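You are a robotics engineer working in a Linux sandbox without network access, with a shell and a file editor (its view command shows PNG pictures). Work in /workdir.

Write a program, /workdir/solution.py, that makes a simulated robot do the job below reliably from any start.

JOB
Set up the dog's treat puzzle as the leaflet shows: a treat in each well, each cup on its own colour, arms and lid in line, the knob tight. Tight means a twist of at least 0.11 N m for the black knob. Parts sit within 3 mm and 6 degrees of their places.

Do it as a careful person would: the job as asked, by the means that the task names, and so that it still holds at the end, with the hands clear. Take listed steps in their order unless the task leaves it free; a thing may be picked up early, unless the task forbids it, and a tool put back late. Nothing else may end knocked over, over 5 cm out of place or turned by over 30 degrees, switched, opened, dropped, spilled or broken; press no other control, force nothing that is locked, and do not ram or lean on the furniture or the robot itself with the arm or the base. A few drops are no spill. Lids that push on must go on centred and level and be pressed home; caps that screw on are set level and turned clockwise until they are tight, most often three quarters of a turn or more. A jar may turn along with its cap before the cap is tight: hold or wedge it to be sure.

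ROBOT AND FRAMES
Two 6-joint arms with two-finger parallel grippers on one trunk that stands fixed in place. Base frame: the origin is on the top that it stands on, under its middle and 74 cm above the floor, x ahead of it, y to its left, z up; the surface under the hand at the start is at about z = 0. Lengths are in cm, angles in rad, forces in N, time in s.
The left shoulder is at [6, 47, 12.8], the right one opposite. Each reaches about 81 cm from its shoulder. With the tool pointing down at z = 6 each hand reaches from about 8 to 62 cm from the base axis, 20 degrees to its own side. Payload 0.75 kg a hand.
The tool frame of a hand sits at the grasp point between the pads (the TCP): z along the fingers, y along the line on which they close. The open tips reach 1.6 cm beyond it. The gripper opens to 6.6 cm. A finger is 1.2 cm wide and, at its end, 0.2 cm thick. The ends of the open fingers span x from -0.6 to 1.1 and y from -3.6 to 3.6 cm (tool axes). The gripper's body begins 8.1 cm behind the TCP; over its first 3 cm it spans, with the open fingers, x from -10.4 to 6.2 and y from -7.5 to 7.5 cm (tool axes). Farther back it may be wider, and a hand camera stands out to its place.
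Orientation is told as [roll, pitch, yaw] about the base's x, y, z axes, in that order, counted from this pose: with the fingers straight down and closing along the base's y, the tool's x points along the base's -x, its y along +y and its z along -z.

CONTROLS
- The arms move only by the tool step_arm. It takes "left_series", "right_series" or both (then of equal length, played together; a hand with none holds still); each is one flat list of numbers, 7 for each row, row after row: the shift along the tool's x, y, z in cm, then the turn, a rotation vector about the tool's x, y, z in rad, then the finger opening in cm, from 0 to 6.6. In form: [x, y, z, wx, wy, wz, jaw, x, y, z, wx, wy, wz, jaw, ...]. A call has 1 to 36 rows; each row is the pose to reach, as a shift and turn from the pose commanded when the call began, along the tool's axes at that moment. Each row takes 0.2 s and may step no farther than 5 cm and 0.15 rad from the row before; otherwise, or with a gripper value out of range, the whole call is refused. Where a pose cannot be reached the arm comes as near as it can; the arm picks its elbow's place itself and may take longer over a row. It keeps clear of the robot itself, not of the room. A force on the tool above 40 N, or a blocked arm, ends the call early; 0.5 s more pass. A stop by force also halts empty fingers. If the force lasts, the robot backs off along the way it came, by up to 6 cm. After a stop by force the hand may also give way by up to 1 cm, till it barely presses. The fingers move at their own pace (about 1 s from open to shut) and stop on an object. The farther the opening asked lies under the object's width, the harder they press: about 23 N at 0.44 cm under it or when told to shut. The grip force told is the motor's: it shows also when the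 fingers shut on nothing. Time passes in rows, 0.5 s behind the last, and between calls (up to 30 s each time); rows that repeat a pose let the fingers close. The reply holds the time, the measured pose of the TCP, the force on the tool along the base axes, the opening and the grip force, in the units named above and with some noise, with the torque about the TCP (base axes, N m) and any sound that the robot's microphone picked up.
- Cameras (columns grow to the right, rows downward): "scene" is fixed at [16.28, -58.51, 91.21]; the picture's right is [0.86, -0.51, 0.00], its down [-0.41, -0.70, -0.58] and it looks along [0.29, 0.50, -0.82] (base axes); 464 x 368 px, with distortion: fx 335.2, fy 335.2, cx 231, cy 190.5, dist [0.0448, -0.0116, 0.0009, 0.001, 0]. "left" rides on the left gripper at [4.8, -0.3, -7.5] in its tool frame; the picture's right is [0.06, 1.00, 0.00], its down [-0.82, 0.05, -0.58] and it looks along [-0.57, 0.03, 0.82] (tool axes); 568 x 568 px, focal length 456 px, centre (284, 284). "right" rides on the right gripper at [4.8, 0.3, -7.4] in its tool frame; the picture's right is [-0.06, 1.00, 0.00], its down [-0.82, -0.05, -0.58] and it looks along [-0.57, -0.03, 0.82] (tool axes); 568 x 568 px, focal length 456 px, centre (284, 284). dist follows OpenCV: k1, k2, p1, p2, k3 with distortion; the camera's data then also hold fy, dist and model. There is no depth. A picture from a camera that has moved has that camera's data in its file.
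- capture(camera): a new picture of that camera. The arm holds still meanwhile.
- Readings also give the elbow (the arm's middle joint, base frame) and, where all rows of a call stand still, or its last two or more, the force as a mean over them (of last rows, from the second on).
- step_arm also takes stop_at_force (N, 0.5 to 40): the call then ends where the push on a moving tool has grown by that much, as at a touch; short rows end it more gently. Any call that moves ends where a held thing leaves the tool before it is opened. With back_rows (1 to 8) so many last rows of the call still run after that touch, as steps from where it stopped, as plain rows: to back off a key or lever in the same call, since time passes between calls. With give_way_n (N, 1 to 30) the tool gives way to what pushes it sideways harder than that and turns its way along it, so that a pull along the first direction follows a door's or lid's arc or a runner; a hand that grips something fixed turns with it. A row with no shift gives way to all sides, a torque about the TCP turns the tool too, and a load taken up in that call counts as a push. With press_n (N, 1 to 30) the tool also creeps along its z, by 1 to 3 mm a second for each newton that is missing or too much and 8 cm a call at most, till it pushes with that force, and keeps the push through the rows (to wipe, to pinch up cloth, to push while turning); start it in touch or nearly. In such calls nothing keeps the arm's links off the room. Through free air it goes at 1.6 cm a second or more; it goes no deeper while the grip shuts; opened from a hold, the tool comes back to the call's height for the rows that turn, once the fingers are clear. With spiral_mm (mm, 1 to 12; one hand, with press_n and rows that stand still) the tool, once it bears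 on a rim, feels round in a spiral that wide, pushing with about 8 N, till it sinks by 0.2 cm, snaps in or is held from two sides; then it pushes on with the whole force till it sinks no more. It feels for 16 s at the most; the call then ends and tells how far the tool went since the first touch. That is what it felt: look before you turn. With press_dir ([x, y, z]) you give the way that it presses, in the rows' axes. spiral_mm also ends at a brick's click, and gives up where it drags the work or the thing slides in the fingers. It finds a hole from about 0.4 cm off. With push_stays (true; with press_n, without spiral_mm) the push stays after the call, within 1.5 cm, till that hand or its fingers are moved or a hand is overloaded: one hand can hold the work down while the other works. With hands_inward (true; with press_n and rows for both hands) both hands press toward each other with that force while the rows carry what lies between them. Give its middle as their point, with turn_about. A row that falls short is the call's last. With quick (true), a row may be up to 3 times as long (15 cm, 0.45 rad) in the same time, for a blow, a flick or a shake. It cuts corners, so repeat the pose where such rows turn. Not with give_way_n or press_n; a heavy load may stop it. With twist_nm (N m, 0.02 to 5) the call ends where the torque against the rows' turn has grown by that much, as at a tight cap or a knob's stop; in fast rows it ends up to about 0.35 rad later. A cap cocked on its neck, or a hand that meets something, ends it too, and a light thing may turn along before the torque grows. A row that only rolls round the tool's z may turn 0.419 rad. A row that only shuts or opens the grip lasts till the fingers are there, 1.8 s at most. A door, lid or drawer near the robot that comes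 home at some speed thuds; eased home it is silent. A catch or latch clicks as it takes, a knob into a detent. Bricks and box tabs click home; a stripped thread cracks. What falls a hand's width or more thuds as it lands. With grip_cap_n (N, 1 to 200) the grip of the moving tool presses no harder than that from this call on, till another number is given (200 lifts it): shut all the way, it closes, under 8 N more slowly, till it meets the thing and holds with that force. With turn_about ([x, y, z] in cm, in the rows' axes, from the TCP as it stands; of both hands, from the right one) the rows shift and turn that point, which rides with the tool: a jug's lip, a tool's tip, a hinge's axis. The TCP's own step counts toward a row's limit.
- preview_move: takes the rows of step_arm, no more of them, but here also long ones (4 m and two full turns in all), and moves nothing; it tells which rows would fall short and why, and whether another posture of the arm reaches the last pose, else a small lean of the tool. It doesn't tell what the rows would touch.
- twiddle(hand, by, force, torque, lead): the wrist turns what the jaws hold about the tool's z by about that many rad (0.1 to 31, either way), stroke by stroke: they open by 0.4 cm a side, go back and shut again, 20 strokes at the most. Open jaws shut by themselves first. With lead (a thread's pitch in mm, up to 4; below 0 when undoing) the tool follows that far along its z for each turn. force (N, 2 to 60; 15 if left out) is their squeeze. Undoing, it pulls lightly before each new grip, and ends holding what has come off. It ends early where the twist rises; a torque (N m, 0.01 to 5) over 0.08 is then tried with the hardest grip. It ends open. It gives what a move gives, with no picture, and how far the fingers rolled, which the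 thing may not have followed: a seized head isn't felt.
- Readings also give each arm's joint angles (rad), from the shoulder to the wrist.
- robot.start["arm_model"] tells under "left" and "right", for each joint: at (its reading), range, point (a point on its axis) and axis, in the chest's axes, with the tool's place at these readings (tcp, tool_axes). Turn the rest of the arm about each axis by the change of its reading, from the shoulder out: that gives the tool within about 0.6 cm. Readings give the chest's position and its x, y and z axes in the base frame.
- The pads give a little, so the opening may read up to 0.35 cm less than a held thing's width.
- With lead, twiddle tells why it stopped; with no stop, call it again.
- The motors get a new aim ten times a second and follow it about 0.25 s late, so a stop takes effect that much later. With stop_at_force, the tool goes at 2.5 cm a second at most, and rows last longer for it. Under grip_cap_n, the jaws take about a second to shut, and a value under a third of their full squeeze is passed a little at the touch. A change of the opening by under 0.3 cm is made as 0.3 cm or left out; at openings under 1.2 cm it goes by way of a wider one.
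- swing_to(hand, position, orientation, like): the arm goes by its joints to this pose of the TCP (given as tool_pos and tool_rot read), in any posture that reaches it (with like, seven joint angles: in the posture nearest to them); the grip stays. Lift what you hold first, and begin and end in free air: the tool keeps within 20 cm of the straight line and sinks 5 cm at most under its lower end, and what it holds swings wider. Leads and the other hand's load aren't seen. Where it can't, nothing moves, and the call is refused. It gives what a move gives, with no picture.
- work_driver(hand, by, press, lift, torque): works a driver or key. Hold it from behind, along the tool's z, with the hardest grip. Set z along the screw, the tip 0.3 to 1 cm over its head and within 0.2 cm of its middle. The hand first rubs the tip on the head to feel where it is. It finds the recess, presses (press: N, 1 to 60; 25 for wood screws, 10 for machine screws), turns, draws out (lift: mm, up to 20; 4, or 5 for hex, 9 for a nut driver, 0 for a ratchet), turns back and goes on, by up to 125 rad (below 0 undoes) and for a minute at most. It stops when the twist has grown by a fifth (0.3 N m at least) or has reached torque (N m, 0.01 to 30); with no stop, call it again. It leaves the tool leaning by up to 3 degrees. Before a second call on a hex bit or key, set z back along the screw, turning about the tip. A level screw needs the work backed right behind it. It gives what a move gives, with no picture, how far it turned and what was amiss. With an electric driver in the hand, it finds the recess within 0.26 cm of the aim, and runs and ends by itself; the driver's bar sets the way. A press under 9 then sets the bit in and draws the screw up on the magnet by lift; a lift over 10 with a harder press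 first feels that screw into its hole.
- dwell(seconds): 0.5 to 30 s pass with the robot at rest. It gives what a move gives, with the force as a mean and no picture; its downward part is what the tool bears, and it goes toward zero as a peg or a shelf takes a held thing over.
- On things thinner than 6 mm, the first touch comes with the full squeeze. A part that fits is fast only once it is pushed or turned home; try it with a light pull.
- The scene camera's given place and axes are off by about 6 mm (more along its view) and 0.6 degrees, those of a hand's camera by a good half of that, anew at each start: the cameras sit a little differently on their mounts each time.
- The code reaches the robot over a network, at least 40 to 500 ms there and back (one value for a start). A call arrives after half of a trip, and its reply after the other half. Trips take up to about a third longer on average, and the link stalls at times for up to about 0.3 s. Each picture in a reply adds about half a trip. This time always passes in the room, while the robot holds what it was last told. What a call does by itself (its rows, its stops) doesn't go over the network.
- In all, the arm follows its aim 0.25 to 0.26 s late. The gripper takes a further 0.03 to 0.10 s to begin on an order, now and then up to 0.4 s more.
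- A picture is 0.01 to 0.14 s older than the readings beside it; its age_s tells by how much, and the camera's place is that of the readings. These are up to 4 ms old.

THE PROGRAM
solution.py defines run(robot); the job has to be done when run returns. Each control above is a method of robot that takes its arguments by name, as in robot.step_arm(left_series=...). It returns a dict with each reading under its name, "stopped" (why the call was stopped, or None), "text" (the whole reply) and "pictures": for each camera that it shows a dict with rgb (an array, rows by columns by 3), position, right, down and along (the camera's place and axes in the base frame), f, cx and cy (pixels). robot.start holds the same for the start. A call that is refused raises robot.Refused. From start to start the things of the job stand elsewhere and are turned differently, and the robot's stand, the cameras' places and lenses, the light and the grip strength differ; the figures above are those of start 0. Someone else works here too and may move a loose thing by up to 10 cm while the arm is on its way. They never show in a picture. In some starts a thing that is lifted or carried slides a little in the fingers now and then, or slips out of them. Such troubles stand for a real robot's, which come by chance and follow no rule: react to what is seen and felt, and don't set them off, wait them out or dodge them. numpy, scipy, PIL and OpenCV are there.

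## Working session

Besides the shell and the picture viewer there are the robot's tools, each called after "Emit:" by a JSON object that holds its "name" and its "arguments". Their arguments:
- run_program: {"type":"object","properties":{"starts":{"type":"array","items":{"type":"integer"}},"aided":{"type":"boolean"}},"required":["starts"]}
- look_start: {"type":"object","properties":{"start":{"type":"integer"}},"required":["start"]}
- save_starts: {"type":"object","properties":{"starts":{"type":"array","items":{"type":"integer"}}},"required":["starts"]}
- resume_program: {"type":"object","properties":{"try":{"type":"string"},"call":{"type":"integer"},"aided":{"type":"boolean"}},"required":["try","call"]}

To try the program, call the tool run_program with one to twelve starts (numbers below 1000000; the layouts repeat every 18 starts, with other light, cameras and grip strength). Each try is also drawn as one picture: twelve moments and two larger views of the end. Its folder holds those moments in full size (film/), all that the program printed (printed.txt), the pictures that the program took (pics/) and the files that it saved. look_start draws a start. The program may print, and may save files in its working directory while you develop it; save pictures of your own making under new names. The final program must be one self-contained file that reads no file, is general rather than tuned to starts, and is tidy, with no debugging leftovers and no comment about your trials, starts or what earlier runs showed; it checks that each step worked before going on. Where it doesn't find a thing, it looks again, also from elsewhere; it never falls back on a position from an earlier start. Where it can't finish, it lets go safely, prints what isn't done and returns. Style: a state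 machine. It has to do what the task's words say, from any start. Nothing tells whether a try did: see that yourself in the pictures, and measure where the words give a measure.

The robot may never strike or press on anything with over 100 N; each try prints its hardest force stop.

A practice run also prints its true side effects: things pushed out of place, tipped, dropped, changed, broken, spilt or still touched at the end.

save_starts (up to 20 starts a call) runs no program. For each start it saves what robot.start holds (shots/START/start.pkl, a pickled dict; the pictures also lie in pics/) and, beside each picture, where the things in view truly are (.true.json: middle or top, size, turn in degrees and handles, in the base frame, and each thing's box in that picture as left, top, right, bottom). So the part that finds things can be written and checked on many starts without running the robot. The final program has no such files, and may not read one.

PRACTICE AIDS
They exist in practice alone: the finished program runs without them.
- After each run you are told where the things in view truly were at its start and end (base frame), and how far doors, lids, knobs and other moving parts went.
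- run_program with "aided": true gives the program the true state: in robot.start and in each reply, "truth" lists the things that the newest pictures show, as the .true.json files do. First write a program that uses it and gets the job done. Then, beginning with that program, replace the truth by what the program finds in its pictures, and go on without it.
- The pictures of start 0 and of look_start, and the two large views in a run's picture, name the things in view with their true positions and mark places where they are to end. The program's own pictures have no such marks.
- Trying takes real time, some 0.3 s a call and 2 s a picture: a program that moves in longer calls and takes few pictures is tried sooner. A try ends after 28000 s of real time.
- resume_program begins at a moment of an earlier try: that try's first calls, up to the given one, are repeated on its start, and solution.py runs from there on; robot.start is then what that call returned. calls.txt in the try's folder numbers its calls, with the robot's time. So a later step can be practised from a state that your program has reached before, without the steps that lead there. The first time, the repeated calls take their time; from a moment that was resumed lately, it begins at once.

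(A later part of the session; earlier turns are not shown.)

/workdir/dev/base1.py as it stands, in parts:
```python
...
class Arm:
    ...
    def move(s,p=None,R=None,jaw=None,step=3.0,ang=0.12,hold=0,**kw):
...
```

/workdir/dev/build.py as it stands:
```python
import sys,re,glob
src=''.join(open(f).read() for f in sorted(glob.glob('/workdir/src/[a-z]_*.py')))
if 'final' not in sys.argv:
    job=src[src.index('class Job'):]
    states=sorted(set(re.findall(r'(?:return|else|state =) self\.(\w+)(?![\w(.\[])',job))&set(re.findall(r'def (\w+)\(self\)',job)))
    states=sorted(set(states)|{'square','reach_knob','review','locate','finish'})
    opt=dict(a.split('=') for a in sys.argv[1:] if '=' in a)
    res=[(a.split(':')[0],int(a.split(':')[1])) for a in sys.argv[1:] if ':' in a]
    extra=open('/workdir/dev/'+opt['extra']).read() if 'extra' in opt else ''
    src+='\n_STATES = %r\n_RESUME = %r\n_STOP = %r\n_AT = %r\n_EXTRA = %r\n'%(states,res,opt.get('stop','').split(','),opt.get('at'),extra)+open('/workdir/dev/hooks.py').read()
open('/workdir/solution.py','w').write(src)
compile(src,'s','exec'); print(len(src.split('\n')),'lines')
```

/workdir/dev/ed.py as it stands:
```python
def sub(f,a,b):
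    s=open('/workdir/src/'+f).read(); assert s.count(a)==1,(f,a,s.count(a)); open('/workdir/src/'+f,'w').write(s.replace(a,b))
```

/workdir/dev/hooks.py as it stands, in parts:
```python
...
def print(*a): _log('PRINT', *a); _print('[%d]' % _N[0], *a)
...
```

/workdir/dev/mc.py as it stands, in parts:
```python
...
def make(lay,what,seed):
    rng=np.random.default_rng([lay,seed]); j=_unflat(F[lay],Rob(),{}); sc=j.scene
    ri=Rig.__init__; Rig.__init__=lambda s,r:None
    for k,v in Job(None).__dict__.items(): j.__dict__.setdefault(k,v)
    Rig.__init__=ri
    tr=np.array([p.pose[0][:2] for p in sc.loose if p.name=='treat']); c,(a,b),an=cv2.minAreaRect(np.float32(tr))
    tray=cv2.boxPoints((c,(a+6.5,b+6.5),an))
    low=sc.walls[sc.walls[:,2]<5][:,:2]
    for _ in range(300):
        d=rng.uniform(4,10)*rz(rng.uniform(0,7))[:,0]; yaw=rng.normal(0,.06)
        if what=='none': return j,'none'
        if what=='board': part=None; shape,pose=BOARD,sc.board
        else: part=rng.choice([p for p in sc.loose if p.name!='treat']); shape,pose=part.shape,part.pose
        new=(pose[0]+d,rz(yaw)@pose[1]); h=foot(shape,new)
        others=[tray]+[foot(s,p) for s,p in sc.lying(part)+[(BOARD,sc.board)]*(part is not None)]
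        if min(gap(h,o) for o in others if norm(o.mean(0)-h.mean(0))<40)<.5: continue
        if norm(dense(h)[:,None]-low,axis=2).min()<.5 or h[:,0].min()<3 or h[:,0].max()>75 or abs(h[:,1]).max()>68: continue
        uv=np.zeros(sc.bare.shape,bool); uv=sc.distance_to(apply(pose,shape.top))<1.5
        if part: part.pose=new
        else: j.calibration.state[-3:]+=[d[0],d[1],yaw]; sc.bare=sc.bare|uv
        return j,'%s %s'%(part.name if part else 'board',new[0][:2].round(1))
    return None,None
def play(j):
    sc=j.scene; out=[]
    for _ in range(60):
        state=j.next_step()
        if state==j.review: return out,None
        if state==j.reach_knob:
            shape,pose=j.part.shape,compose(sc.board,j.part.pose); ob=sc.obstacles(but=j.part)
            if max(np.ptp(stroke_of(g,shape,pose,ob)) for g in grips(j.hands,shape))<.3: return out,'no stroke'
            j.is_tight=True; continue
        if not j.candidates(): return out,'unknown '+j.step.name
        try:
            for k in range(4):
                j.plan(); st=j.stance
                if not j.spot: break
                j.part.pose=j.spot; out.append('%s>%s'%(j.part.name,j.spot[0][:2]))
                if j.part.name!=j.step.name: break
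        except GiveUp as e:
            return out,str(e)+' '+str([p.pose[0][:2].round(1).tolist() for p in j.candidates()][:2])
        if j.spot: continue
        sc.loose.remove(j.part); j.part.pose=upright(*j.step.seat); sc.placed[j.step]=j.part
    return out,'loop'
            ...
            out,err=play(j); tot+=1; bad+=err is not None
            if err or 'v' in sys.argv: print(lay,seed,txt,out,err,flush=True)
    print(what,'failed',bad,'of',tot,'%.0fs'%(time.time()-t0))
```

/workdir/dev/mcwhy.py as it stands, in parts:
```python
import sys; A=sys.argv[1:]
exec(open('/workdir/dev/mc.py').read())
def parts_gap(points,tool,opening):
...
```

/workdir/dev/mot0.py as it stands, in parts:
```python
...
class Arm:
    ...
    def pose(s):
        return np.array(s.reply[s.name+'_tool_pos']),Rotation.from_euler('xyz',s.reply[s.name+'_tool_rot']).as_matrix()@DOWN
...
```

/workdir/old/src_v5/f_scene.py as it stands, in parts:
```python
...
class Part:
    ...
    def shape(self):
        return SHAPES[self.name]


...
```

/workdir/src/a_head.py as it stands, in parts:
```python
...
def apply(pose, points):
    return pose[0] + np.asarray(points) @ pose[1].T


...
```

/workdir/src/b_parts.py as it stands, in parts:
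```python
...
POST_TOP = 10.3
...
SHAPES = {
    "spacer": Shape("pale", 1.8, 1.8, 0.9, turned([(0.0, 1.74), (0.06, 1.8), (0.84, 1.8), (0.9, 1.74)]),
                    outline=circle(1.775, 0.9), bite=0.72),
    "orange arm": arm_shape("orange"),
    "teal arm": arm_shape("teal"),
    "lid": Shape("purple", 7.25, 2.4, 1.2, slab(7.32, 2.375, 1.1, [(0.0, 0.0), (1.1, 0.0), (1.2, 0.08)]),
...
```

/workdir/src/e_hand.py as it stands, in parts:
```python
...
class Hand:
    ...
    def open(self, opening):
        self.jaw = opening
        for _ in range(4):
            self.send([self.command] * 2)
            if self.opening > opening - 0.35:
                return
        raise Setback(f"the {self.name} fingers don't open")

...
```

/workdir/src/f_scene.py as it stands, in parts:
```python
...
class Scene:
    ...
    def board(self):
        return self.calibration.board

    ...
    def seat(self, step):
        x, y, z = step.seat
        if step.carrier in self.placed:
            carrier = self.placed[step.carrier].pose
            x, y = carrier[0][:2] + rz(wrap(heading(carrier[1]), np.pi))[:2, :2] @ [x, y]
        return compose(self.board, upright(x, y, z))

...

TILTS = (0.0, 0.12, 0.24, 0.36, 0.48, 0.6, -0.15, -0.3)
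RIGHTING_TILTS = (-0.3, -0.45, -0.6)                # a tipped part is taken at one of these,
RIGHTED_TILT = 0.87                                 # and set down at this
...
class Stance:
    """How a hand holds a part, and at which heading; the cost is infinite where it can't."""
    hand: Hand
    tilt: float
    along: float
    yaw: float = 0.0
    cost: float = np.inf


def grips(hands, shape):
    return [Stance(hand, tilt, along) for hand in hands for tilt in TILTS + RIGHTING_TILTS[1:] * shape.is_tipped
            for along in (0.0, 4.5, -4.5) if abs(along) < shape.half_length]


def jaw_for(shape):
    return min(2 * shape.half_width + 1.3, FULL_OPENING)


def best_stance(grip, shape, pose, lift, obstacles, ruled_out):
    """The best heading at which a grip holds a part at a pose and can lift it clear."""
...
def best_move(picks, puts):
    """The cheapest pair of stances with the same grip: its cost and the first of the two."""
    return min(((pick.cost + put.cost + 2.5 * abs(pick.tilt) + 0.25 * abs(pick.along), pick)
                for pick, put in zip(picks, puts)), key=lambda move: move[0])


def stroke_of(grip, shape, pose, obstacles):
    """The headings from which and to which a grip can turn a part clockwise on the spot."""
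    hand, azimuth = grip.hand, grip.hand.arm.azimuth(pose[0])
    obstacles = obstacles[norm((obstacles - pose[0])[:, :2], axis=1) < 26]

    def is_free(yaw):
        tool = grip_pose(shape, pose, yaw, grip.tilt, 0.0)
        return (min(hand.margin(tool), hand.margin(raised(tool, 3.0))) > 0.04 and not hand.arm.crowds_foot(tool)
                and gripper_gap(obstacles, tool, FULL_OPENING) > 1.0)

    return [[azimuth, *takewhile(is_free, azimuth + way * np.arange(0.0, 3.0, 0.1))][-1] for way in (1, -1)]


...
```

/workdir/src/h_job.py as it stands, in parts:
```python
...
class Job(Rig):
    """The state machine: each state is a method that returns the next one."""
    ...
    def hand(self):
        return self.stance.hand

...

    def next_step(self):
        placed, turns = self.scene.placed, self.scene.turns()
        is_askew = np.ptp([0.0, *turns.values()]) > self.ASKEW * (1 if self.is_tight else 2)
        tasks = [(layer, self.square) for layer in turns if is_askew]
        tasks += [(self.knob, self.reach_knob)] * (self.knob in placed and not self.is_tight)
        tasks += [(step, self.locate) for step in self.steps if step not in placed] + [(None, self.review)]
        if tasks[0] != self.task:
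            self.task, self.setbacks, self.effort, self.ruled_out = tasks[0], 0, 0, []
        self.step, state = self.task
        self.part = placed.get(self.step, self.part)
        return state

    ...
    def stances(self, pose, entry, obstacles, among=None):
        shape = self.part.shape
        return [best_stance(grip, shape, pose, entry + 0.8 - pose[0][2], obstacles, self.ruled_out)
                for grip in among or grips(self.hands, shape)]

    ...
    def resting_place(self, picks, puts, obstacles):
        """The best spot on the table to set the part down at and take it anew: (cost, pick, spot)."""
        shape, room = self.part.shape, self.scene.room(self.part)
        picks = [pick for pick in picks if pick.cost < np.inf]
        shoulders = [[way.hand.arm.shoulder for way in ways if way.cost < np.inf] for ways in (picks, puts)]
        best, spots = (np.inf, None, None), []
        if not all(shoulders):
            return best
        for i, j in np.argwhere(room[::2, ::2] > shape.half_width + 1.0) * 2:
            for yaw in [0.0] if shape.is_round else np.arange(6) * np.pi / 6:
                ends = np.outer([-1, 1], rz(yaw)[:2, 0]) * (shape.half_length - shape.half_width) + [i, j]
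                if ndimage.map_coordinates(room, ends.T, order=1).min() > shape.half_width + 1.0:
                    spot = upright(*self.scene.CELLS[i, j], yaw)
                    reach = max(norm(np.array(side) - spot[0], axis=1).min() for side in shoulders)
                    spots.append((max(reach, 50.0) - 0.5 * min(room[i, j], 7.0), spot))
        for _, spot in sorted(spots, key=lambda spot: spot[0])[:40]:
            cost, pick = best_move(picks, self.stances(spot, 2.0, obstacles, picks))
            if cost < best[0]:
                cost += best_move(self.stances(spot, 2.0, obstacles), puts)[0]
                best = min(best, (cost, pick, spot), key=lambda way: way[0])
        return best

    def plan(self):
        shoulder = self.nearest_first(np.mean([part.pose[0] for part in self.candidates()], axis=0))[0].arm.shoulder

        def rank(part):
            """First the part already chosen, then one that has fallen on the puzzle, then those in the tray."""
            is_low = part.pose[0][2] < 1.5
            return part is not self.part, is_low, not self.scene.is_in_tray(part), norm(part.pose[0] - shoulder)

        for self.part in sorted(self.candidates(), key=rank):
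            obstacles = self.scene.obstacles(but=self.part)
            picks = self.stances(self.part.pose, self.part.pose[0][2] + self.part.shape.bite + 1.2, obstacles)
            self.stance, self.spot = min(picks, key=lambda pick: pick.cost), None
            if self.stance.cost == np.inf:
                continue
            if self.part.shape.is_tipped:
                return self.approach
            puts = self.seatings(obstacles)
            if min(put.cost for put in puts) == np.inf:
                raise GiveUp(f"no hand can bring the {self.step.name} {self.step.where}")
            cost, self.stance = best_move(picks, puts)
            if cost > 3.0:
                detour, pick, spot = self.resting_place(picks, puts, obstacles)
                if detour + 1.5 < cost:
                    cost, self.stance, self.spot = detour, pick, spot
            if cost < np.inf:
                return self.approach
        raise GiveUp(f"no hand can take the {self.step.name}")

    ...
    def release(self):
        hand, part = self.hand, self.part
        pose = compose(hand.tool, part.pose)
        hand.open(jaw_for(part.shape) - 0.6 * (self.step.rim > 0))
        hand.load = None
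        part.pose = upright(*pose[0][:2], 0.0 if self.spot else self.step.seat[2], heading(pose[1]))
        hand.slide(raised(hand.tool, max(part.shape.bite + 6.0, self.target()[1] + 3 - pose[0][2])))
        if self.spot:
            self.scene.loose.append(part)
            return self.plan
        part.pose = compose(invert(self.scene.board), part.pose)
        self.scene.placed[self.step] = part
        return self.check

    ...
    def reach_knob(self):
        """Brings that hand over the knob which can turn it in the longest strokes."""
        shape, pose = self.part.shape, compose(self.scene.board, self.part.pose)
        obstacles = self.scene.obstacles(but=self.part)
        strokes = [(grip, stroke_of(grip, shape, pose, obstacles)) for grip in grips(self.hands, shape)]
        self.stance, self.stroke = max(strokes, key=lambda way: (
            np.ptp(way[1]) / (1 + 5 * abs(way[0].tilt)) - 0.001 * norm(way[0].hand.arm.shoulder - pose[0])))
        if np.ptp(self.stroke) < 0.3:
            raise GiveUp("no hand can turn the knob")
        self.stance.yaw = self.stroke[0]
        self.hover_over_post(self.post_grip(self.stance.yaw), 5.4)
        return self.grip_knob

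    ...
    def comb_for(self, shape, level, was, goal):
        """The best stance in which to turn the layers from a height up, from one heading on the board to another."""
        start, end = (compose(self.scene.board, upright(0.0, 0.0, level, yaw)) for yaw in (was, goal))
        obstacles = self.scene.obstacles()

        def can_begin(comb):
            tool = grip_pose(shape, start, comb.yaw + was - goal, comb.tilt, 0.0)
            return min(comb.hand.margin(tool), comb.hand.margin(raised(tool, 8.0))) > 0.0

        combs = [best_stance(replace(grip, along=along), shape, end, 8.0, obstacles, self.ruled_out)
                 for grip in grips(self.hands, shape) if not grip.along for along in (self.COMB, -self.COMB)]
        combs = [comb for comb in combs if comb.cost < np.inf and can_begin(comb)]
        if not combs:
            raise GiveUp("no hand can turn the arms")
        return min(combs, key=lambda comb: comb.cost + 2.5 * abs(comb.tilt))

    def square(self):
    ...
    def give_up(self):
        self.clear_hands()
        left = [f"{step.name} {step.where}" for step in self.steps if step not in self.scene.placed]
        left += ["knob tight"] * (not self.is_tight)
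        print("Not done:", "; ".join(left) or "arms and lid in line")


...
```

```bash
cd /workdir/dev && cat > e1.py <<'E'
from ed import sub
sub('f_scene.py','''TILTS = (0.0, 0.12, 0.24, 0.36, 0.48, 0.6, -0.15, -0.3)
''','''TILTS = (0.0, 0.12, 0.24, 0.36, 0.48, 0.6, 0.7, 0.8, -0.15, -0.3, -0.45, -0.6)
''')
sub('f_scene.py','''    cost: float = np.inf


def grips(hands, shape):
    return [Stance(hand, tilt, along) for hand in hands for tilt in TILTS + RIGHTING_TILTS[1:] * shape.is_tipped
''','''    cost: float = np.inf

    @property
    def awkwardness(self):
        """What the grip itself costs; the steepest tilts are a last resort."""
        return 2.5 * abs(self.tilt) + 30 * max(0.0, self.tilt - 0.6, -0.3 - self.tilt) + 0.25 * abs(self.along)


def grips(hands, shape):
    return [Stance(hand, tilt, along) for hand in hands for tilt in TILTS
''')
sub('f_scene.py','''    return min(((pick.cost + put.cost + 2.5 * abs(pick.tilt) + 0.25 * abs(pick.along), pick)
                for pick, put in zip(picks, puts)), key=lambda move: move[0])
''','''    moves = [(pick.cost + put.cost + pick.awkwardness, pick) for pick, put in zip(picks, puts)]
    return min(moves, key=lambda move: move[0])
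''')
sub('h_job.py','''        return min(combs, key=lambda comb: comb.cost + 2.5 * abs(comb.tilt))
''','''        return min(combs, key=lambda comb: comb.cost + comb.awkwardness)
''')
sub('h_job.py','''            np.ptp(way[1]) / (1 + 5 * abs(way[0].tilt)) - 0.001''','''            np.ptp(way[1]) / (1 + 2 * way[0].awkwardness) - 0.001''')
sub('h_job.py','''    def next_step(self):
        placed, turns = self.scene.placed, self.scene.turns()
''','''    def steps_left(self):
        return [step for step in self.steps if step not in self.scene.placed]

    def with_stack(self, obstacles):
        layers = [apply(self.scene.seat(step), SHAPES[step.name].top) for step in self.steps if step.entry == POST_TOP]
        return np.vstack([obstacles, *layers])

    def picks(self, part, obstacles):
        return [best_stance(grip, part.shape, part.pose, part.shape.bite + 2.0, obstacles, self.ruled_out)
                for grip in grips(self.hands, part.shape)]

    def gets_shut_in(self, part):
        """Whether a loose part is much harder to take once the stack stands."""
        if self.knob in self.scene.placed or norm(part.pose[0] - self.scene.board[0]) > 24:
            return False
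        obstacles = self.scene.obstacles(but=part)
        now, later = (min(pick.cost + pick.awkwardness for pick in self.picks(part, things))
                      for things in (obstacles, self.with_stack(obstacles)))
        return later > now + 3.0

    def next_step(self):
        """Keeps to the leaflet's order, but first moves aside what the stack would shut in."""
        placed, turns = self.scene.placed, self.scene.turns()
        urgent = {part.name: part for part in self.scene.loose if self.gets_shut_in(part)}
''')
sub('h_job.py','''        tasks += [(step, self.locate) for step in self.steps if step not in placed] + [(None, self.review)]
''','''        tasks += [(step, self.locate) for step in sorted(self.steps_left(), key=lambda step: step.name not in urgent)]
        tasks += [(None, self.review)]
''')
sub('h_job.py','''        self.part = placed.get(self.step, self.part)
''','''        self.part = placed.get(self.step) or urgent.get(self.step and self.step.name, self.part)
''')
sub('h_job.py','''        best, spots = (np.inf, None, None), []
''','''        best, spots, obstacles = (np.inf, None, None), [], self.with_stack(obstacles)
''')
sub('h_job.py','''            picks = self.stances(self.part.pose, self.part.pose[0][2] + self.part.shape.bite + 1.2, obstacles)
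''','''            picks = self.picks(self.part, obstacles)
''')
sub('h_job.py','''            cost, self.stance = best_move(picks, puts)
''','''            cost, self.stance = best_move(picks, puts) if self.step is self.steps_left()[0] else (np.inf, None)
''')
sub('h_job.py','''            self.scene.loose.append(part)
            return self.plan
''','''            self.scene.loose.append(part)
            return self.next_step
''')
sub('h_job.py','''for step in self.steps if step not in self.scene.placed]
        left +=''','''for step in self.steps_left()]
        left +=''')
E
python3 e1.py && cd .. && python3 - <<'E'
import re
s=open('/workdir/dev/mc.py').read()
a=s.index("        try:\n            for k in range(4)"); b=s.index("        except GiveUp")
s=s[:a]+"""        try:
            j.plan(); st=j.stance
            if st.tilt>.65 or st.tilt<-.35: out.append('STEEP %s %.2f'%(j.part.name,st.tilt))
            if j.spot: j.part.pose=j.spot; out.append('%s%s>%s'%('EARLY '*(j.step is not j.steps_left()[0]),j.part.name,j.spot[0][:2]))
"""+s[b:]
s=s.replace("if err or 'v' in sys.argv:","if err or 'v' in sys.argv or 'STEEP' in str(out) or 'EARLY' in str(out):")
s=s.replace("        if what=='none': return j,'none'\n","        if what=='none': return j,'none'\n        if what=='162': j.calibration.state[-3:-1]=41.4,3.8; return j,what\n")
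open('/workdir/dev/mc.py','w').write(s)
E
export OMP_NUM_THREADS=1 OPENBLAS_NUM_THREADS=1; tail -1 dev/mc_board.txt; (python3 dev/mcwhy.py 162:0:0 board:14:1 board:5:3 board:5:4 board:14:4 board:5:5 board:5:6 part:6:2 > dev/o1.txt 2>&1 &); python3 dev/mc.py none 1 0 v; cut -c1-200 dev/o1.txt
```

```text
board failed 6 of 100 553s
0 0 none ['treat>[16.  1.]', 'green cup>[16.  1.]'] None
1 0 none [] None
2 0 none ['lid>[14. 17.]', 'treat>[16.  1.]', 'green cup>[16.  1.]'] None
3 0 none ['orange arm>[24.  9.]', 'teal arm>[ 24. -59.]', 'lid>[22.  9.]'] None
4 0 none ['treat>[ 14. -11.]', 'blue cup>[ 14. -11.]'] None
5 0 none ['treat>[14. -7.]', 'treat>[16. -5.]', 'blue cup>[16. -3.]'] None
6 0 none ['treat>[16. -1.]', 'yellow cup>[16.  1.]', 'blue cup>[16. -5.]'] None
7 0 none ['treat>[14. -7.]', 'red cup>[14. -9.]'] None
8 0 none ['treat>[18. -7.]', 'blue cup>[16. -5.]'] None
9 0 none ['orange arm>[14. 13.]', 'lid>[14.  9.]'] None
10 0 none ['treat>[ 14. -19.]', 'blue cup>[16. -9.]'] None
11 0 none ['treat>[14. -9.]', 'treat>[16.  3.]', 'yellow cup>[16.  5.]', 'blue cup>[16.  5.]'] None
12 0 none ['STEEP treat 0.80'] None
13 0 none ['treat>[16. -1.]', 'yellow cup>[16. -1.]', 'blue cup>[16. -3.]'] None
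14 0 none ['treat>[16. -7.]', 'red cup>[16. -5.]'] None
15 0 none [] None
16 0 none ['treat>[14. -7.]', 'green cup>[12. -9.]'] None
17 0 none [] None
none failed 0 of 18 135s
162:0:0 162 None
board:14:1 board [24.2  5.5] None
board:5:3 board [43. 10.] no hand can bring the yellow cup on its colour [[40.8, -43.3]]
  at [55.87  7.77  2.3 ]
   gap 0.7 right tilt 0.90 dyaw 0.13 margin 0.061 crowds False [('f', np.float64(0.7), [51.0, 10.0, 9.0]), ('b', np.float64(1.5), [45.0, 8.0, 9.0]), ('c', np.float64(3.7), [50.0, 10.0, 8.0])]
   gap 1.0 right tilt 0.90 dyaw 0.26 margin 0.025 crowds False [('f', np.float64(1.0), [51.0, 10.0, 9.0]), ('b', np.float64(2.3), [65.0, 5.0, 17.0]), ('c', np.float64(4.2), [49.0, 10.0, 8.0])]
   gap 0.7 right tilt 0.90 dyaw 0.13 margin 0.061 crowds False [('f', np.float64(0.7), [51.0, 10.0, 9.0]), ('b', np.float64(1.5), [45.0, 8.0, 9.0]), ('c', np.float64(3.7), [50.0, 10.0, 8.0])]
board:5:4 board [40.6  8.8] None
board:14:4 board [23.1  6.6] None
board:5:5 board [43.   5.4] None
board:5:6 board [42.8  6.4] None
part:6:2 lid [66.4 45.7] None
```

```bash
cd /workdir/dev && cat > e1.py <<'E'
from ed import sub
sub('f_scene.py','''def stroke_of(''','''def easiest(stances):
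    """The stances that cost little more than the best."""
    least = min(stance.cost + stance.awkwardness for stance in stances)
    return [stance for stance in stances if stance.cost + stance.awkwardness < least + 3.0]


def stroke_of(''')
sub('h_job.py','''        picks = [pick for pick in picks if pick.cost < np.inf]
        shoulders = [[way.hand.arm.shoulder for way in ways if way.cost < np.inf] for ways in (picks, puts)]
''','''        picks = easiest(picks)
        shoulders = [[way.hand.arm.shoulder for way in ways] for ways in (picks, easiest(puts))]
''')
sub('h_job.py','''        now, later = (min(pick.cost + pick.awkwardness for pick in self.picks(part, things))
                      for things in (obstacles, self.with_stack(obstacles)))
        return later > now + 3.0
''','''        return least_cost(self.picks(part, self.with_stack(obstacles))) > least_cost(self.picks(part, obstacles)) + 3.0
''')
sub('f_scene.py','''def easiest(stances):
    """The stances that cost little more than the best."""
    least = min(stance.cost + stance.awkwardness for stance in stances)
    return [stance for stance in stances if stance.cost + stance.awkwardness < least + 3.0]
''','''def least_cost(stances):
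    return min(stance.cost + stance.awkwardness for stance in stances)


def easiest(stances):
    return [stance for stance in stances if least_cost([stance]) < least_cost(stances) + 3.0]
''')
E
python3 e1.py && cd .. && export OMP_NUM_THREADS=1 OPENBLAS_NUM_THREADS=1; (timeout 3000 python3 dev/mc.py board 12 0 > dev/mc_board.txt 2>&1 &);  python3 dev/mc.py none 1 0 v; (timeout 3000 python3 dev/mc.py part 8 0 > dev/mc_part.txt 2>&1 &) ; cat > dev/o.py <<'E'
exec(open('/workdir/dev/mc.py').read())
j,t=make(0,'162',0); print(play(j))
E
python3 dev/o.py
```

```text
0 0 none ['treat>[16.  1.]', 'green cup>[16.  1.]'] None
1 0 none [] None
2 0 none ['lid>[14. 17.]', 'treat>[16.  1.]', 'green cup>[16.  1.]'] None
3 0 none ['orange arm>[24.  9.]', 'teal arm>[ 24. -59.]', 'lid>[22.  9.]'] None
4 0 none ['treat>[ 14. -11.]', 'blue cup>[ 14. -11.]'] None
5 0 none ['treat>[16. -5.]', 'treat>[16. -5.]', 'blue cup>[16. -3.]'] None
6 0 none ['treat>[16. -1.]', 'yellow cup>[16. -1.]', 'blue cup>[16. -1.]'] None
7 0 none ['treat>[14. -7.]', 'red cup>[14. -9.]'] None
8 0 none ['treat>[16. -5.]', 'blue cup>[16. -5.]'] None
9 0 none ['orange arm>[14.  9.]', 'lid>[16.  9.]'] None
10 0 none ['treat>[14. -7.]', 'blue cup>[16. -9.]'] None
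11 0 none ['treat>[16.  3.]', 'treat>[16.  3.]', 'yellow cup>[16.  5.]', 'blue cup>[16.  5.]'] None
12 0 none ['treat>[14.  3.]'] None
13 0 none ['treat>[16. -1.]', 'yellow cup>[16. -1.]', 'blue cup>[16. -1.]'] None
14 0 none ['treat>[16. -5.]', 'red cup>[16. -5.]'] None
15 0 none [] None
16 0 none ['treat>[14. -7.]', 'green cup>[12. -9.]'] None
17 0 none [] None
none failed 0 of 18 124s
(['EARLY knob>[14.  5.]', 'treat>[16.  1.]', 'green cup>[16.  1.]'], None)
```

```bash
cd /workdir && sed -n '120,200p' dev/hooks.py; cat dev/chaos.py | head -30
```

```text
        else:
            if _EXTRA: exec(_EXTRA, globals())
            Job(r).run()
    except _Stop: _print('stop')
    except Exception: _log(_tb.format_exc()); _print(_tb.format_exc()[-1500:])
    finally:
        open('log.txt', 'w').write('\n'.join(_L) + '\n'); _pk.dump(dict(V=_V, S=_S), open('log.pkl', 'wb'))
        _print('calls', _N[0], 'robot time', _T.get('time'), 'real %.0f' % (_tm.time() - t0))
_wrap(Job, 'is_on_thread', lambda j, o, b: _log('  thread', o, 'knob', apply(invert(j.scene.board), apply(j.hand.tool, j.part.pose[0])), 'reading %.2f' % j.underside()))
_wrap(Hand, 'feel_for_hole', lambda h, o, b: _log('  spiral'))

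def _true(j, tag, name, pose, tool):
    T = _T.get('last') or []
    T = T['things'] if isinstance(T, dict) else T
    for t in T:
        if t['name'] == 'puzzle board': _T['board'] = t
    b = _T.get('board')
    if not b: return
    mid = apply(pose, [0, 0, SHAPES[name].height / 2]); yaw = heading(j.scene.board[1])
    B = upright(*b['centre'][:2], 0.0, yaw + wrap(np.radians(b['yaw']) - yaw, np.pi))
    ts = [apply(j.scene.board, apply(invert(B), t['centre'])) for t in T if all(w in t['name'] for w in name.split())]
    if ts:
        t = min(ts, key=lambda t: norm(t - mid))
        _log('  TRUE', tag, name.replace(' ', '_'), '%.2f' % lean(tool[1]), '%.2f' % pose[0][2], (t - mid) @ rz(heading(tool[1])))
_wrap(Job, 'see_layers', lambda j, o, b, v: j.stance and j.hand.load and not j.part.shape.is_tipped and _true(j, 'load' + ('near' if j.underside() < j.target()[1] + 2.5 else 'far'), j.part.name, compose(j.hand.tool, j.part.pose), j.hand.tool))
_wrap(Job, 'inspect', lambda j, o, b, step, v: o.match > .7 and o.seen > .15 and SHAPES[step.name].is_round and _true(j, 'placed', step.name, o.pose, v.tool))
_wrap(Job, 'refit', lambda j, o, b, v, slack: o.match > .7 and not o.shape.is_tipped and _true(j, 'loose%.1f' % slack, j.part.name, o.pose, v.tool))
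# practice only: lets parts go on the way, to try the recovery
_dropped = set(); _rng = []
_carry0 = Job.carry
def _carry(j):
    if not _rng: _rng.append(np.random.default_rng(int(abs(j.calibration.state[-3]) * 1e4) % 100000))
    rng = _rng[0]
    if j.step in _dropped or j.spot or j.part.shape.is_tipped: return _carry0(j)
    _dropped.add(j.step)
    if rng.random() > (0.25 if j.step.name == 'treat' else 0.5): return _carry0(j)
    hand, (pose, entry), obstacles = j.hand, j.target(), j.scene.obstacles()
    [put] = j.stances(pose, entry, obstacles, [j.stance])
    if put.cost == np.inf: return _carry0(j)
    j.stance = put
    for other in j.hands:
        if other is not hand: j.park(other)
    path = route(hand, j.tool_over(entry + 4.5), obstacles)
    n = int(rng.integers(2, max(3, len(path) - 1)))
    hand.travel(path[:n])
    tilt = rng.choice([0.0, 0.6, 0.8]) if j.part.shape.is_round and j.step.name != 'spacer' else 0.0
    if tilt:
        there = raised(hand.tool, 1.5)[0], attitude(heading(hand.tool[1]), j.stance.tilt + tilt)
        if clearance(hand, there, obstacles) > 1.5 and hand.margin(there) > 0.05: hand.slide(there)
        else: tilt = 0.0
    _log('DROP', j.step.name, j.step.where, 'row %d of %d' % (n, len(path)), 'tilt', tilt, 'from', compose(hand.tool, j.part.pose)[0])
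    hand.jaw = 6.6; hand.send([hand.command] * 4)
    raise Setback('DROP ' + j.step.name)
_carry.__name__ = 'carry'; Job.carry = _carry
```

```bash
cd /workdir && cat > dev/steep.py <<'E'
# practice only: prefers the steepest grips
_aw = Stance.awkwardness.fget; _want = [None]
Stance.awkwardness = property(lambda s: _aw(s) if _want[0] is None else 0.25 * abs(s.along) + (0.0 if s.tilt == _want[0] else 2.0 + _aw(s)))
_plan0 = Job.plan
def _plan(j):
    if j.scene.board[0][0] < 38.5 and j.setbacks < 3:
        k = j.steps.index(j.step) + int(abs(j.scene.board[0][1]) * 0.5)
        _want[0] = (0.8, -0.6, 0.7)[k % 3]
    try: return _plan0(j)
    finally: _want[0] = None
_plan.__name__ = 'plan'; Job.plan = _plan
E
python3 dev/build.py extra=steep.py; cut -c1-200 dev/mc_board.txt dev/mc_part.txt
```

```text
2331 lines
```

Emit:
{"name": "run_program", "arguments": {"starts": [162,153,154,155,159,161], "aided": true}}

```text
start 162: the program ran to its end; ended at 879 s after 606 calls; force stops 0; side effects: none; picture: runs/042_start162/film.png
truly, at the start (base frame, cm): puzzle board middle [39.9, -3.3, 5.2], turned -89.0 degrees; red puzzle cup middle [18.7, -11.1, 1.9], turned 32.0 degrees; yellow puzzle cup middle [70.4, -34.1, 1.9], turned 169.0 degrees; blue puzzle cup middle [20.4, -31.6, 1.9], turned -76.0 degrees; green puzzle cup middle [31.0, -28.9, 1.9], turned -37.0 degrees; orange puzzle arm middle [21.5, 20.1, 1.2], turned 86.0 degrees; teal puzzle arm middle [32.5, 25.7, 1.2], turned -122.0 degrees; purple puzzle lid middle [51.6, 37.0, 0.6], turned 64.0 degrees; round dog treat middle [43.4, -28.4, 1.2], turned -87.0 degrees; round dog treat middle [43.3, -33.7, 1.2], turned -87.0 degrees; round dog treat middle [43.7, -38.8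, 1.2], turned -87.0 degrees; round dog treat middle [43.8, -44.4, 1.2], turned -87.0 degrees; round dog treat middle [48.8, -27.7, 1.2], turned -87.0 degrees; round dog treat middle [48.7, -33.4, 1.2], turned -87.0 degrees; round dog treat middle [49.4, -38.7, 1.2], turned -87.0 degrees; round dog treat middle [49.7, -44.4, 1.2], turned -87.0 degrees
truly, at the end (base frame, cm): puzzle board middle [39.9, -3.4, 5.2], turned -90.0 degrees; red puzzle cup middle [33.7, 8.0, 4.2], turned 55.0 degrees; yellow puzzle cup middle [33.8, -14.9, 4.2], turned -138.0 degrees; blue puzzle cup middle [46.2, -14.8, 4.2], turned -145.0 degrees; green puzzle cup middle [46.0, 8.2, 4.2], turned 82.0 degrees; orange puzzle arm middle [39.8, -3.4, 4.4], turned 90.0 degrees; teal puzzle arm middle [39.9, -3.4, 6.7], turned -89.0 degrees; purple puzzle lid middle [39.9, -3.4, 8.4], turned -89.0 degrees; black knob middle [39.9, -3.4, 10.5], turned 123.0 degrees; steel treat tray middle [46.3, -36.2, 0.5], turned -87.0 degrees
[606] The puzzle is set up.
calls 606 robot time 879.0 real 1606

start 153: the program ran to its end; ended at 1138 s after 697 calls; force stops 0; side effects: none; picture: runs/042_start153/film.png
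truly, at the start (base frame, cm): puzzle board middle [29.7, -10.3, 5.2], turned 0.0 degrees; red puzzle cup middle [32.5, -59.4, 1.9], turned -30.0 degrees; yellow puzzle cup middle [19.3, -35.6, 1.9], turned 67.0 degrees; blue puzzle cup middle [28.1, -32.6, 1.9], turned -163.0 degrees; green puzzle cup middle [65.9, -26.1, 1.9], turned -101.0 degrees; white spacer middle [46.8, 13.6, 0.5], turned -96.0 degrees; orange puzzle arm middle [25.7, 26.3, 1.2], turned -73.0 degrees; teal puzzle arm middle [28.3, 9.0, 1.2], turned -7.0 degrees; purple puzzle lid middle [24.0, 40.0, 0.6], turned 173.0 degrees; round dog treat middle [42.1, -28.7, 1.2], turned -93.0 degrees; round dog treat middle [41.5, -33.9, 1.2], turned -93.0 degrees; round dog treat middle [41.2, -39.1, 1.2], turned -93.0 degrees; round dog treat middle [40.7, -44.7, 1.2], turned -93.0 degrees; round dog treat middle [47.6, -28.6, 1.2], turned -93.0 degrees; round dog treat middle [46.8, -34.3, 1.2], turned -93.0 degrees; round dog treat middle [47.0, -39.6, 1.2], turned -93.0 degrees
truly, at the end (base frame, cm): puzzle board middle [29.7, -10.3, 5.2], turned 0.0 degrees; red puzzle cup middle [18.3, -16.4, 4.2], turned 65.0 degrees; yellow puzzle cup middle [41.2, -16.6, 4.2], turned -24.0 degrees; blue puzzle cup middle [41.2, -4.1, 4.2], turned -86.0 degrees; green puzzle cup middle [18.2, -4.1, 4.2], turned 134.0 degrees; orange puzzle arm middle [29.7, -10.3, 4.4], turned 180.0 degrees; teal puzzle arm middle [29.7, -10.3, 6.7], turned 0.0 degrees; purple puzzle lid middle [29.7, -10.2, 8.4], turned 0.0 degrees; black knob middle [29.7, -10.3, 10.5], turned -129.0 degrees; steel treat tray middle [44.2, -36.8, 0.5], turned -93.0 degrees
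[297] the right hand was stopped: stopped in row 10 (right hand): the held thing left the tool; the commanded pose is now the measured one
[533] the right hand doesn't come to rest where it should
[697] The puzzle is set up.
calls 697 robot time 1138.1 real 2061

start 154: the program ran to its end; ended at 1290 s after 776 calls; force stops 0; side effects: none; picture: runs/042_start154/film.png
truly, at the start (base frame, cm): puzzle board middle [32.5, 5.1, 5.2], turned -6.0 degrees; red puzzle cup middle [33.5, -49.9, 1.9], turned -144.0 degrees; yellow puzzle cup middle [22.7, -12.9, 1.9], turned -115.0 degrees; blue puzzle cup middle [53.4, -37.4, 1.9], turned 110.0 degrees; green puzzle cup middle [50.5, -18.2, 1.9], turned -16.0 degrees; white spacer middle [50.9, 31.5, 0.5], turned 67.0 degrees; orange puzzle arm middle [42.6, 23.9, 1.2], turned 9.0 degrees; teal puzzle arm middle [27.2, 37.0, 1.2], turned -89.0 degrees; purple puzzle lid middle [65.5, 32.1, 0.6], turned 118.0 degrees; round dog treat middle [36.4, -20.6, 1.2], turned -90.0 degrees; round dog treat middle [36.1, -25.9, 1.2], turned -90.0 degrees; round dog treat middle [36.1, -31.0, 1.2], turned -90.0 degrees; round dog treat middle [35.8, -36.6, 1.2], turned -90.0 degrees; round dog treat middle [41.9, -20.2, 1.2], turned -90.0 degrees; round dog treat middle [41.4, -26.0, 1.2], turned -90.0 degrees; round dog treat middle [41.8, -31.3, 1.2], turned -90.0 degrees
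truly, at the end (base frame, cm): puzzle board middle [32.6, 5.1, 5.2], turned -6.0 degrees; red puzzle cup middle [20.5, 0.1, 4.2], turned -81.0 degrees; yellow puzzle cup middle [43.3, -2.4, 4.2], turned -174.0 degrees; blue puzzle cup middle [44.7, 10.0, 4.2], turned -174.0 degrees; green puzzle cup middle [21.8, 12.4, 4.2], turned 73.0 degrees; orange puzzle arm middle [32.5, 5.1, 4.4], turned -7.0 degrees; teal puzzle arm middle [32.5, 5.1, 6.7], turned -7.0 degrees; purple puzzle lid middle [32.6, 5.1, 8.4], turned 174.0 degrees; black knob middle [32.6, 5.1, 10.5], turned -44.0 degrees; steel treat tray middle [38.9, -28.6, 0.5], turned -90.0 degrees
[500] the treat has moved
[708] the right hand doesn't come to rest where it should
[776] The puzzle is set up.
calls 776 robot time 1289.8 real 2297

start 155: the program ran to its end; ended at 1536 s after 990 calls; force stops 0; side effects: none; picture: runs/042_start155/film.png
truly, at the start (base frame, cm): puzzle board middle [35.6, 5.5, 5.2], turned 60.0 degrees; red puzzle cup middle [27.6, -40.5, 1.9], turned -61.0 degrees; yellow puzzle cup middle [49.1, -47.6, 1.9], turned -154.0 degrees; blue puzzle cup middle [22.1, -28.8, 1.9], turned -106.0 degrees; green puzzle cup middle [28.9, -17.5, 1.9], turned -8.0 degrees; white spacer middle [61.9, 35.9, 0.5], turned 151.0 degrees; orange puzzle arm middle [43.6, 36.2, 1.2], turned -72.0 degrees; teal puzzle arm middle [30.8, 33.4, 1.2], turned -122.0 degrees; purple puzzle lid middle [51.7, 49.4, 0.6], turned 169.0 degrees; round dog treat middle [38.0, -22.2, 1.2], turned -83.0 degrees; round dog treat middle [38.3, -27.4, 1.2], turned -83.0 degrees; round dog treat middle [39.0, -32.5, 1.2], turned -83.0 degrees; round dog treat middle [39.4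, -38.1, 1.2], turned -83.0 degrees; round dog treat middle [43.4, -21.1, 1.2], turned -83.0 degrees; round dog treat middle [43.6, -26.8, 1.2], turned -83.0 degrees; round dog treat middle [44.7, -32.0, 1.2], turned -83.0 degrees
truly, at the end (base frame, cm): puzzle board middle [35.6, 5.5, 5.2], turned 60.0 degrees; red puzzle cup middle [35.4, -7.5, 4.2], turned -66.0 degrees; yellow puzzle cup middle [46.9, 12.4, 4.2], turned -126.0 degrees; blue puzzle cup middle [36.1, 18.5, 4.2], turned -27.0 degrees; green puzzle cup middle [24.5, -1.3, 4.2], turned -37.0 degrees; orange puzzle arm middle [35.6, 5.5, 4.4], turned 61.0 degrees; teal puzzle arm middle [35.7, 5.5, 6.7], turned -118.0 degrees; purple puzzle lid middle [35.6, 5.5, 8.4], turned 64.0 degrees; black knob middle [35.6, 5.5, 10.5], turned -40.0 degrees; steel treat tray middle [41.4, -29.7, 0.5], turned -83.0 degrees
[300] the left hand was stopped: stopped in row 1 (left hand): the held thing left the tool; the commanded pose is now the measured one
[521] the treat isn't where it was
[619] the right hand doesn't come to rest where it should
[657] the board isn't where it was
[666] the board isn't where it was
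[719] row 7 steps farther than a row can; nothing moved
[728] the board isn't where it was
[801] the yellow cup isn't where it was
[926] the green cup doesn't sit on its colour
[931] the green cup isn't where it was
[989] The puzzle is set up.
calls 989 robot time 1536.3 real 3110

start 159: the program ran to its end; ended at 1222 s after 699 calls; force stops 0; side effects: none; picture: runs/042_start159/film.png
truly, at the start (base frame, cm): puzzle board middle [28.1, -5.9, 5.2], turned 149.0 degrees; red puzzle cup middle [21.4, -29.0, 1.9], turned -42.0 degrees; yellow puzzle cup middle [51.0, -11.1, 1.9], turned 105.0 degrees; blue puzzle cup middle [23.7, -50.8, 1.9], turned 67.0 degrees; white spacer middle [43.6, 15.1, 0.5], turned -1.0 degrees; orange puzzle arm middle [45.9, 24.5, 1.2], turned 9.0 degrees; teal puzzle arm middle [24.8, 20.8, 1.2], turned -78.0 degrees; purple puzzle lid middle [42.0, 46.4, 0.6], turned 121.0 degrees; round dog treat middle [49.4, -33.3, 1.2], turned -103.0 degrees; round dog treat middle [47.9, -38.3, 1.2], turned -103.0 degrees; round dog treat middle [46.9, -43.3, 1.2], turned -103.0 degrees; round dog treat middle [45.4, -48.7, 1.2], turned -103.0 degrees; round dog treat middle [54.9, -34.1, 1.2], turned -103.0 degrees; round dog treat middle [53.2, -39.6, 1.2], turned -103.0 degrees; round dog treat middle [52.4, -44.8, 1.2], turned -103.0 degrees; round dog treat middle [51.1, -50.4, 1.2], turned -103.0 degrees
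truly, at the end (base frame, cm): puzzle board middle [28.1, -6.1, 5.2], turned 149.0 degrees; red puzzle cup middle [41.2, -6.7, 4.2], turned -72.0 degrees; yellow puzzle cup middle [21.5, 5.3, 4.2], turned 85.0 degrees; blue puzzle cup middle [15.1, -5.5, 4.2], turned 52.0 degrees; green puzzle cup middle [34.6, -17.3, 4.2], turned -127.0 degrees; orange puzzle arm middle [28.1, -6.1, 4.4], turned -31.0 degrees; teal puzzle arm middle [28.1, -6.0, 6.7], turned -31.0 degrees; purple puzzle lid middle [28.1, -6.1, 8.4], turned -31.0 degrees; black knob middle [28.1, -6.1, 10.5], turned -157.0 degrees; steel treat tray middle [50.1, -41.6, 0.5], turned -103.0 degrees
[92] series must be a list of 7 to 252 entries
[545] the right hand was stopped: stopped in row 18 (right hand): the arm was blocked; the commanded pose is now the measured one
[698] The puzzle is set up.
calls 698 robot time 1222.2 real 2079

start 161: the program ran to its end; ended at 1831 s after 1371 calls; force stops 0; side effects: none; picture: runs/042_start161/film.png
truly, at the start (base frame, cm): puzzle board middle [20.4, -2.2, 5.2], turned 76.0 degrees; red puzzle cup middle [19.5, -24.8, 1.9], turned 111.0 degrees; yellow puzzle cup middle [46.4, -9.4, 1.9], turned 25.0 degrees; blue puzzle cup middle [64.8, -27.7, 1.9], turned -171.0 degrees; green puzzle cup middle [28.5, -38.9, 1.9], turned -76.0 degrees; orange puzzle arm middle [41.5, 13.1, 1.2], turned -124.0 degrees; teal puzzle arm middle [35.0, 25.2, 1.2], turned -179.0 degrees; purple puzzle lid middle [53.6, 33.8, 0.6], turned -103.0 degrees; round dog treat middle [40.7, -26.6, 1.2], turned -86.0 degrees; round dog treat middle [40.8, -31.8, 1.2], turned -86.0 degrees; round dog treat middle [41.2, -36.9, 1.2], turned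 -86.0 degrees; round dog treat middle [41.4, -42.5, 1.2], turned -86.0 degrees; round dog treat middle [46.1, -25.7, 1.2], turned -86.0 degrees; round dog treat middle [46.1, -31.5, 1.2], turned -86.0 degrees; round dog treat middle [47.0, -36.7, 1.2], turned -86.0 degrees; round dog treat middle [47.3, -42.4, 1.2], turned -86.0 degrees
truly, at the end (base frame, cm): puzzle board middle [20.3, -2.1, 5.2], turned 76.0 degrees; red puzzle cup middle [23.6, -14.8, 4.2], turned 99.0 degrees; yellow puzzle cup middle [29.2, 7.5, 4.2], turned -11.0 degrees; blue puzzle cup middle [17.1, 10.5, 4.2], turned -138.0 degrees; green puzzle cup middle [11.7, -11.8, 4.2], turned 103.0 degrees; orange puzzle arm middle [20.3, -2.2, 4.4], turned -103.0 degrees; teal puzzle arm middle [20.4, -2.1, 6.7], turned 77.0 degrees; purple puzzle lid middle [20.4, -2.1, 8.4], turned -103.0 degrees; black knob middle [20.3, -2.1, 10.5], turned -67.0 degrees; steel treat tray middle [43.8, -34.3, 0.5], turned -86.0 degrees
[517] the treat isn't where it was
[626] the treat doesn't sit in the green well
[1015] this step keeps failing
[1079] the treat isn't where it was
[1086] the treat isn't where it was
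[1093] the treat isn't where it was
[1100] the treat isn't where it was
[1107] the treat isn't where it was
[1126] the treat isn't where it was
[1138] the treat isn't where it was
[1371] The puzzle is set up.
calls 1371 robot time 1831.0 real 3005
```

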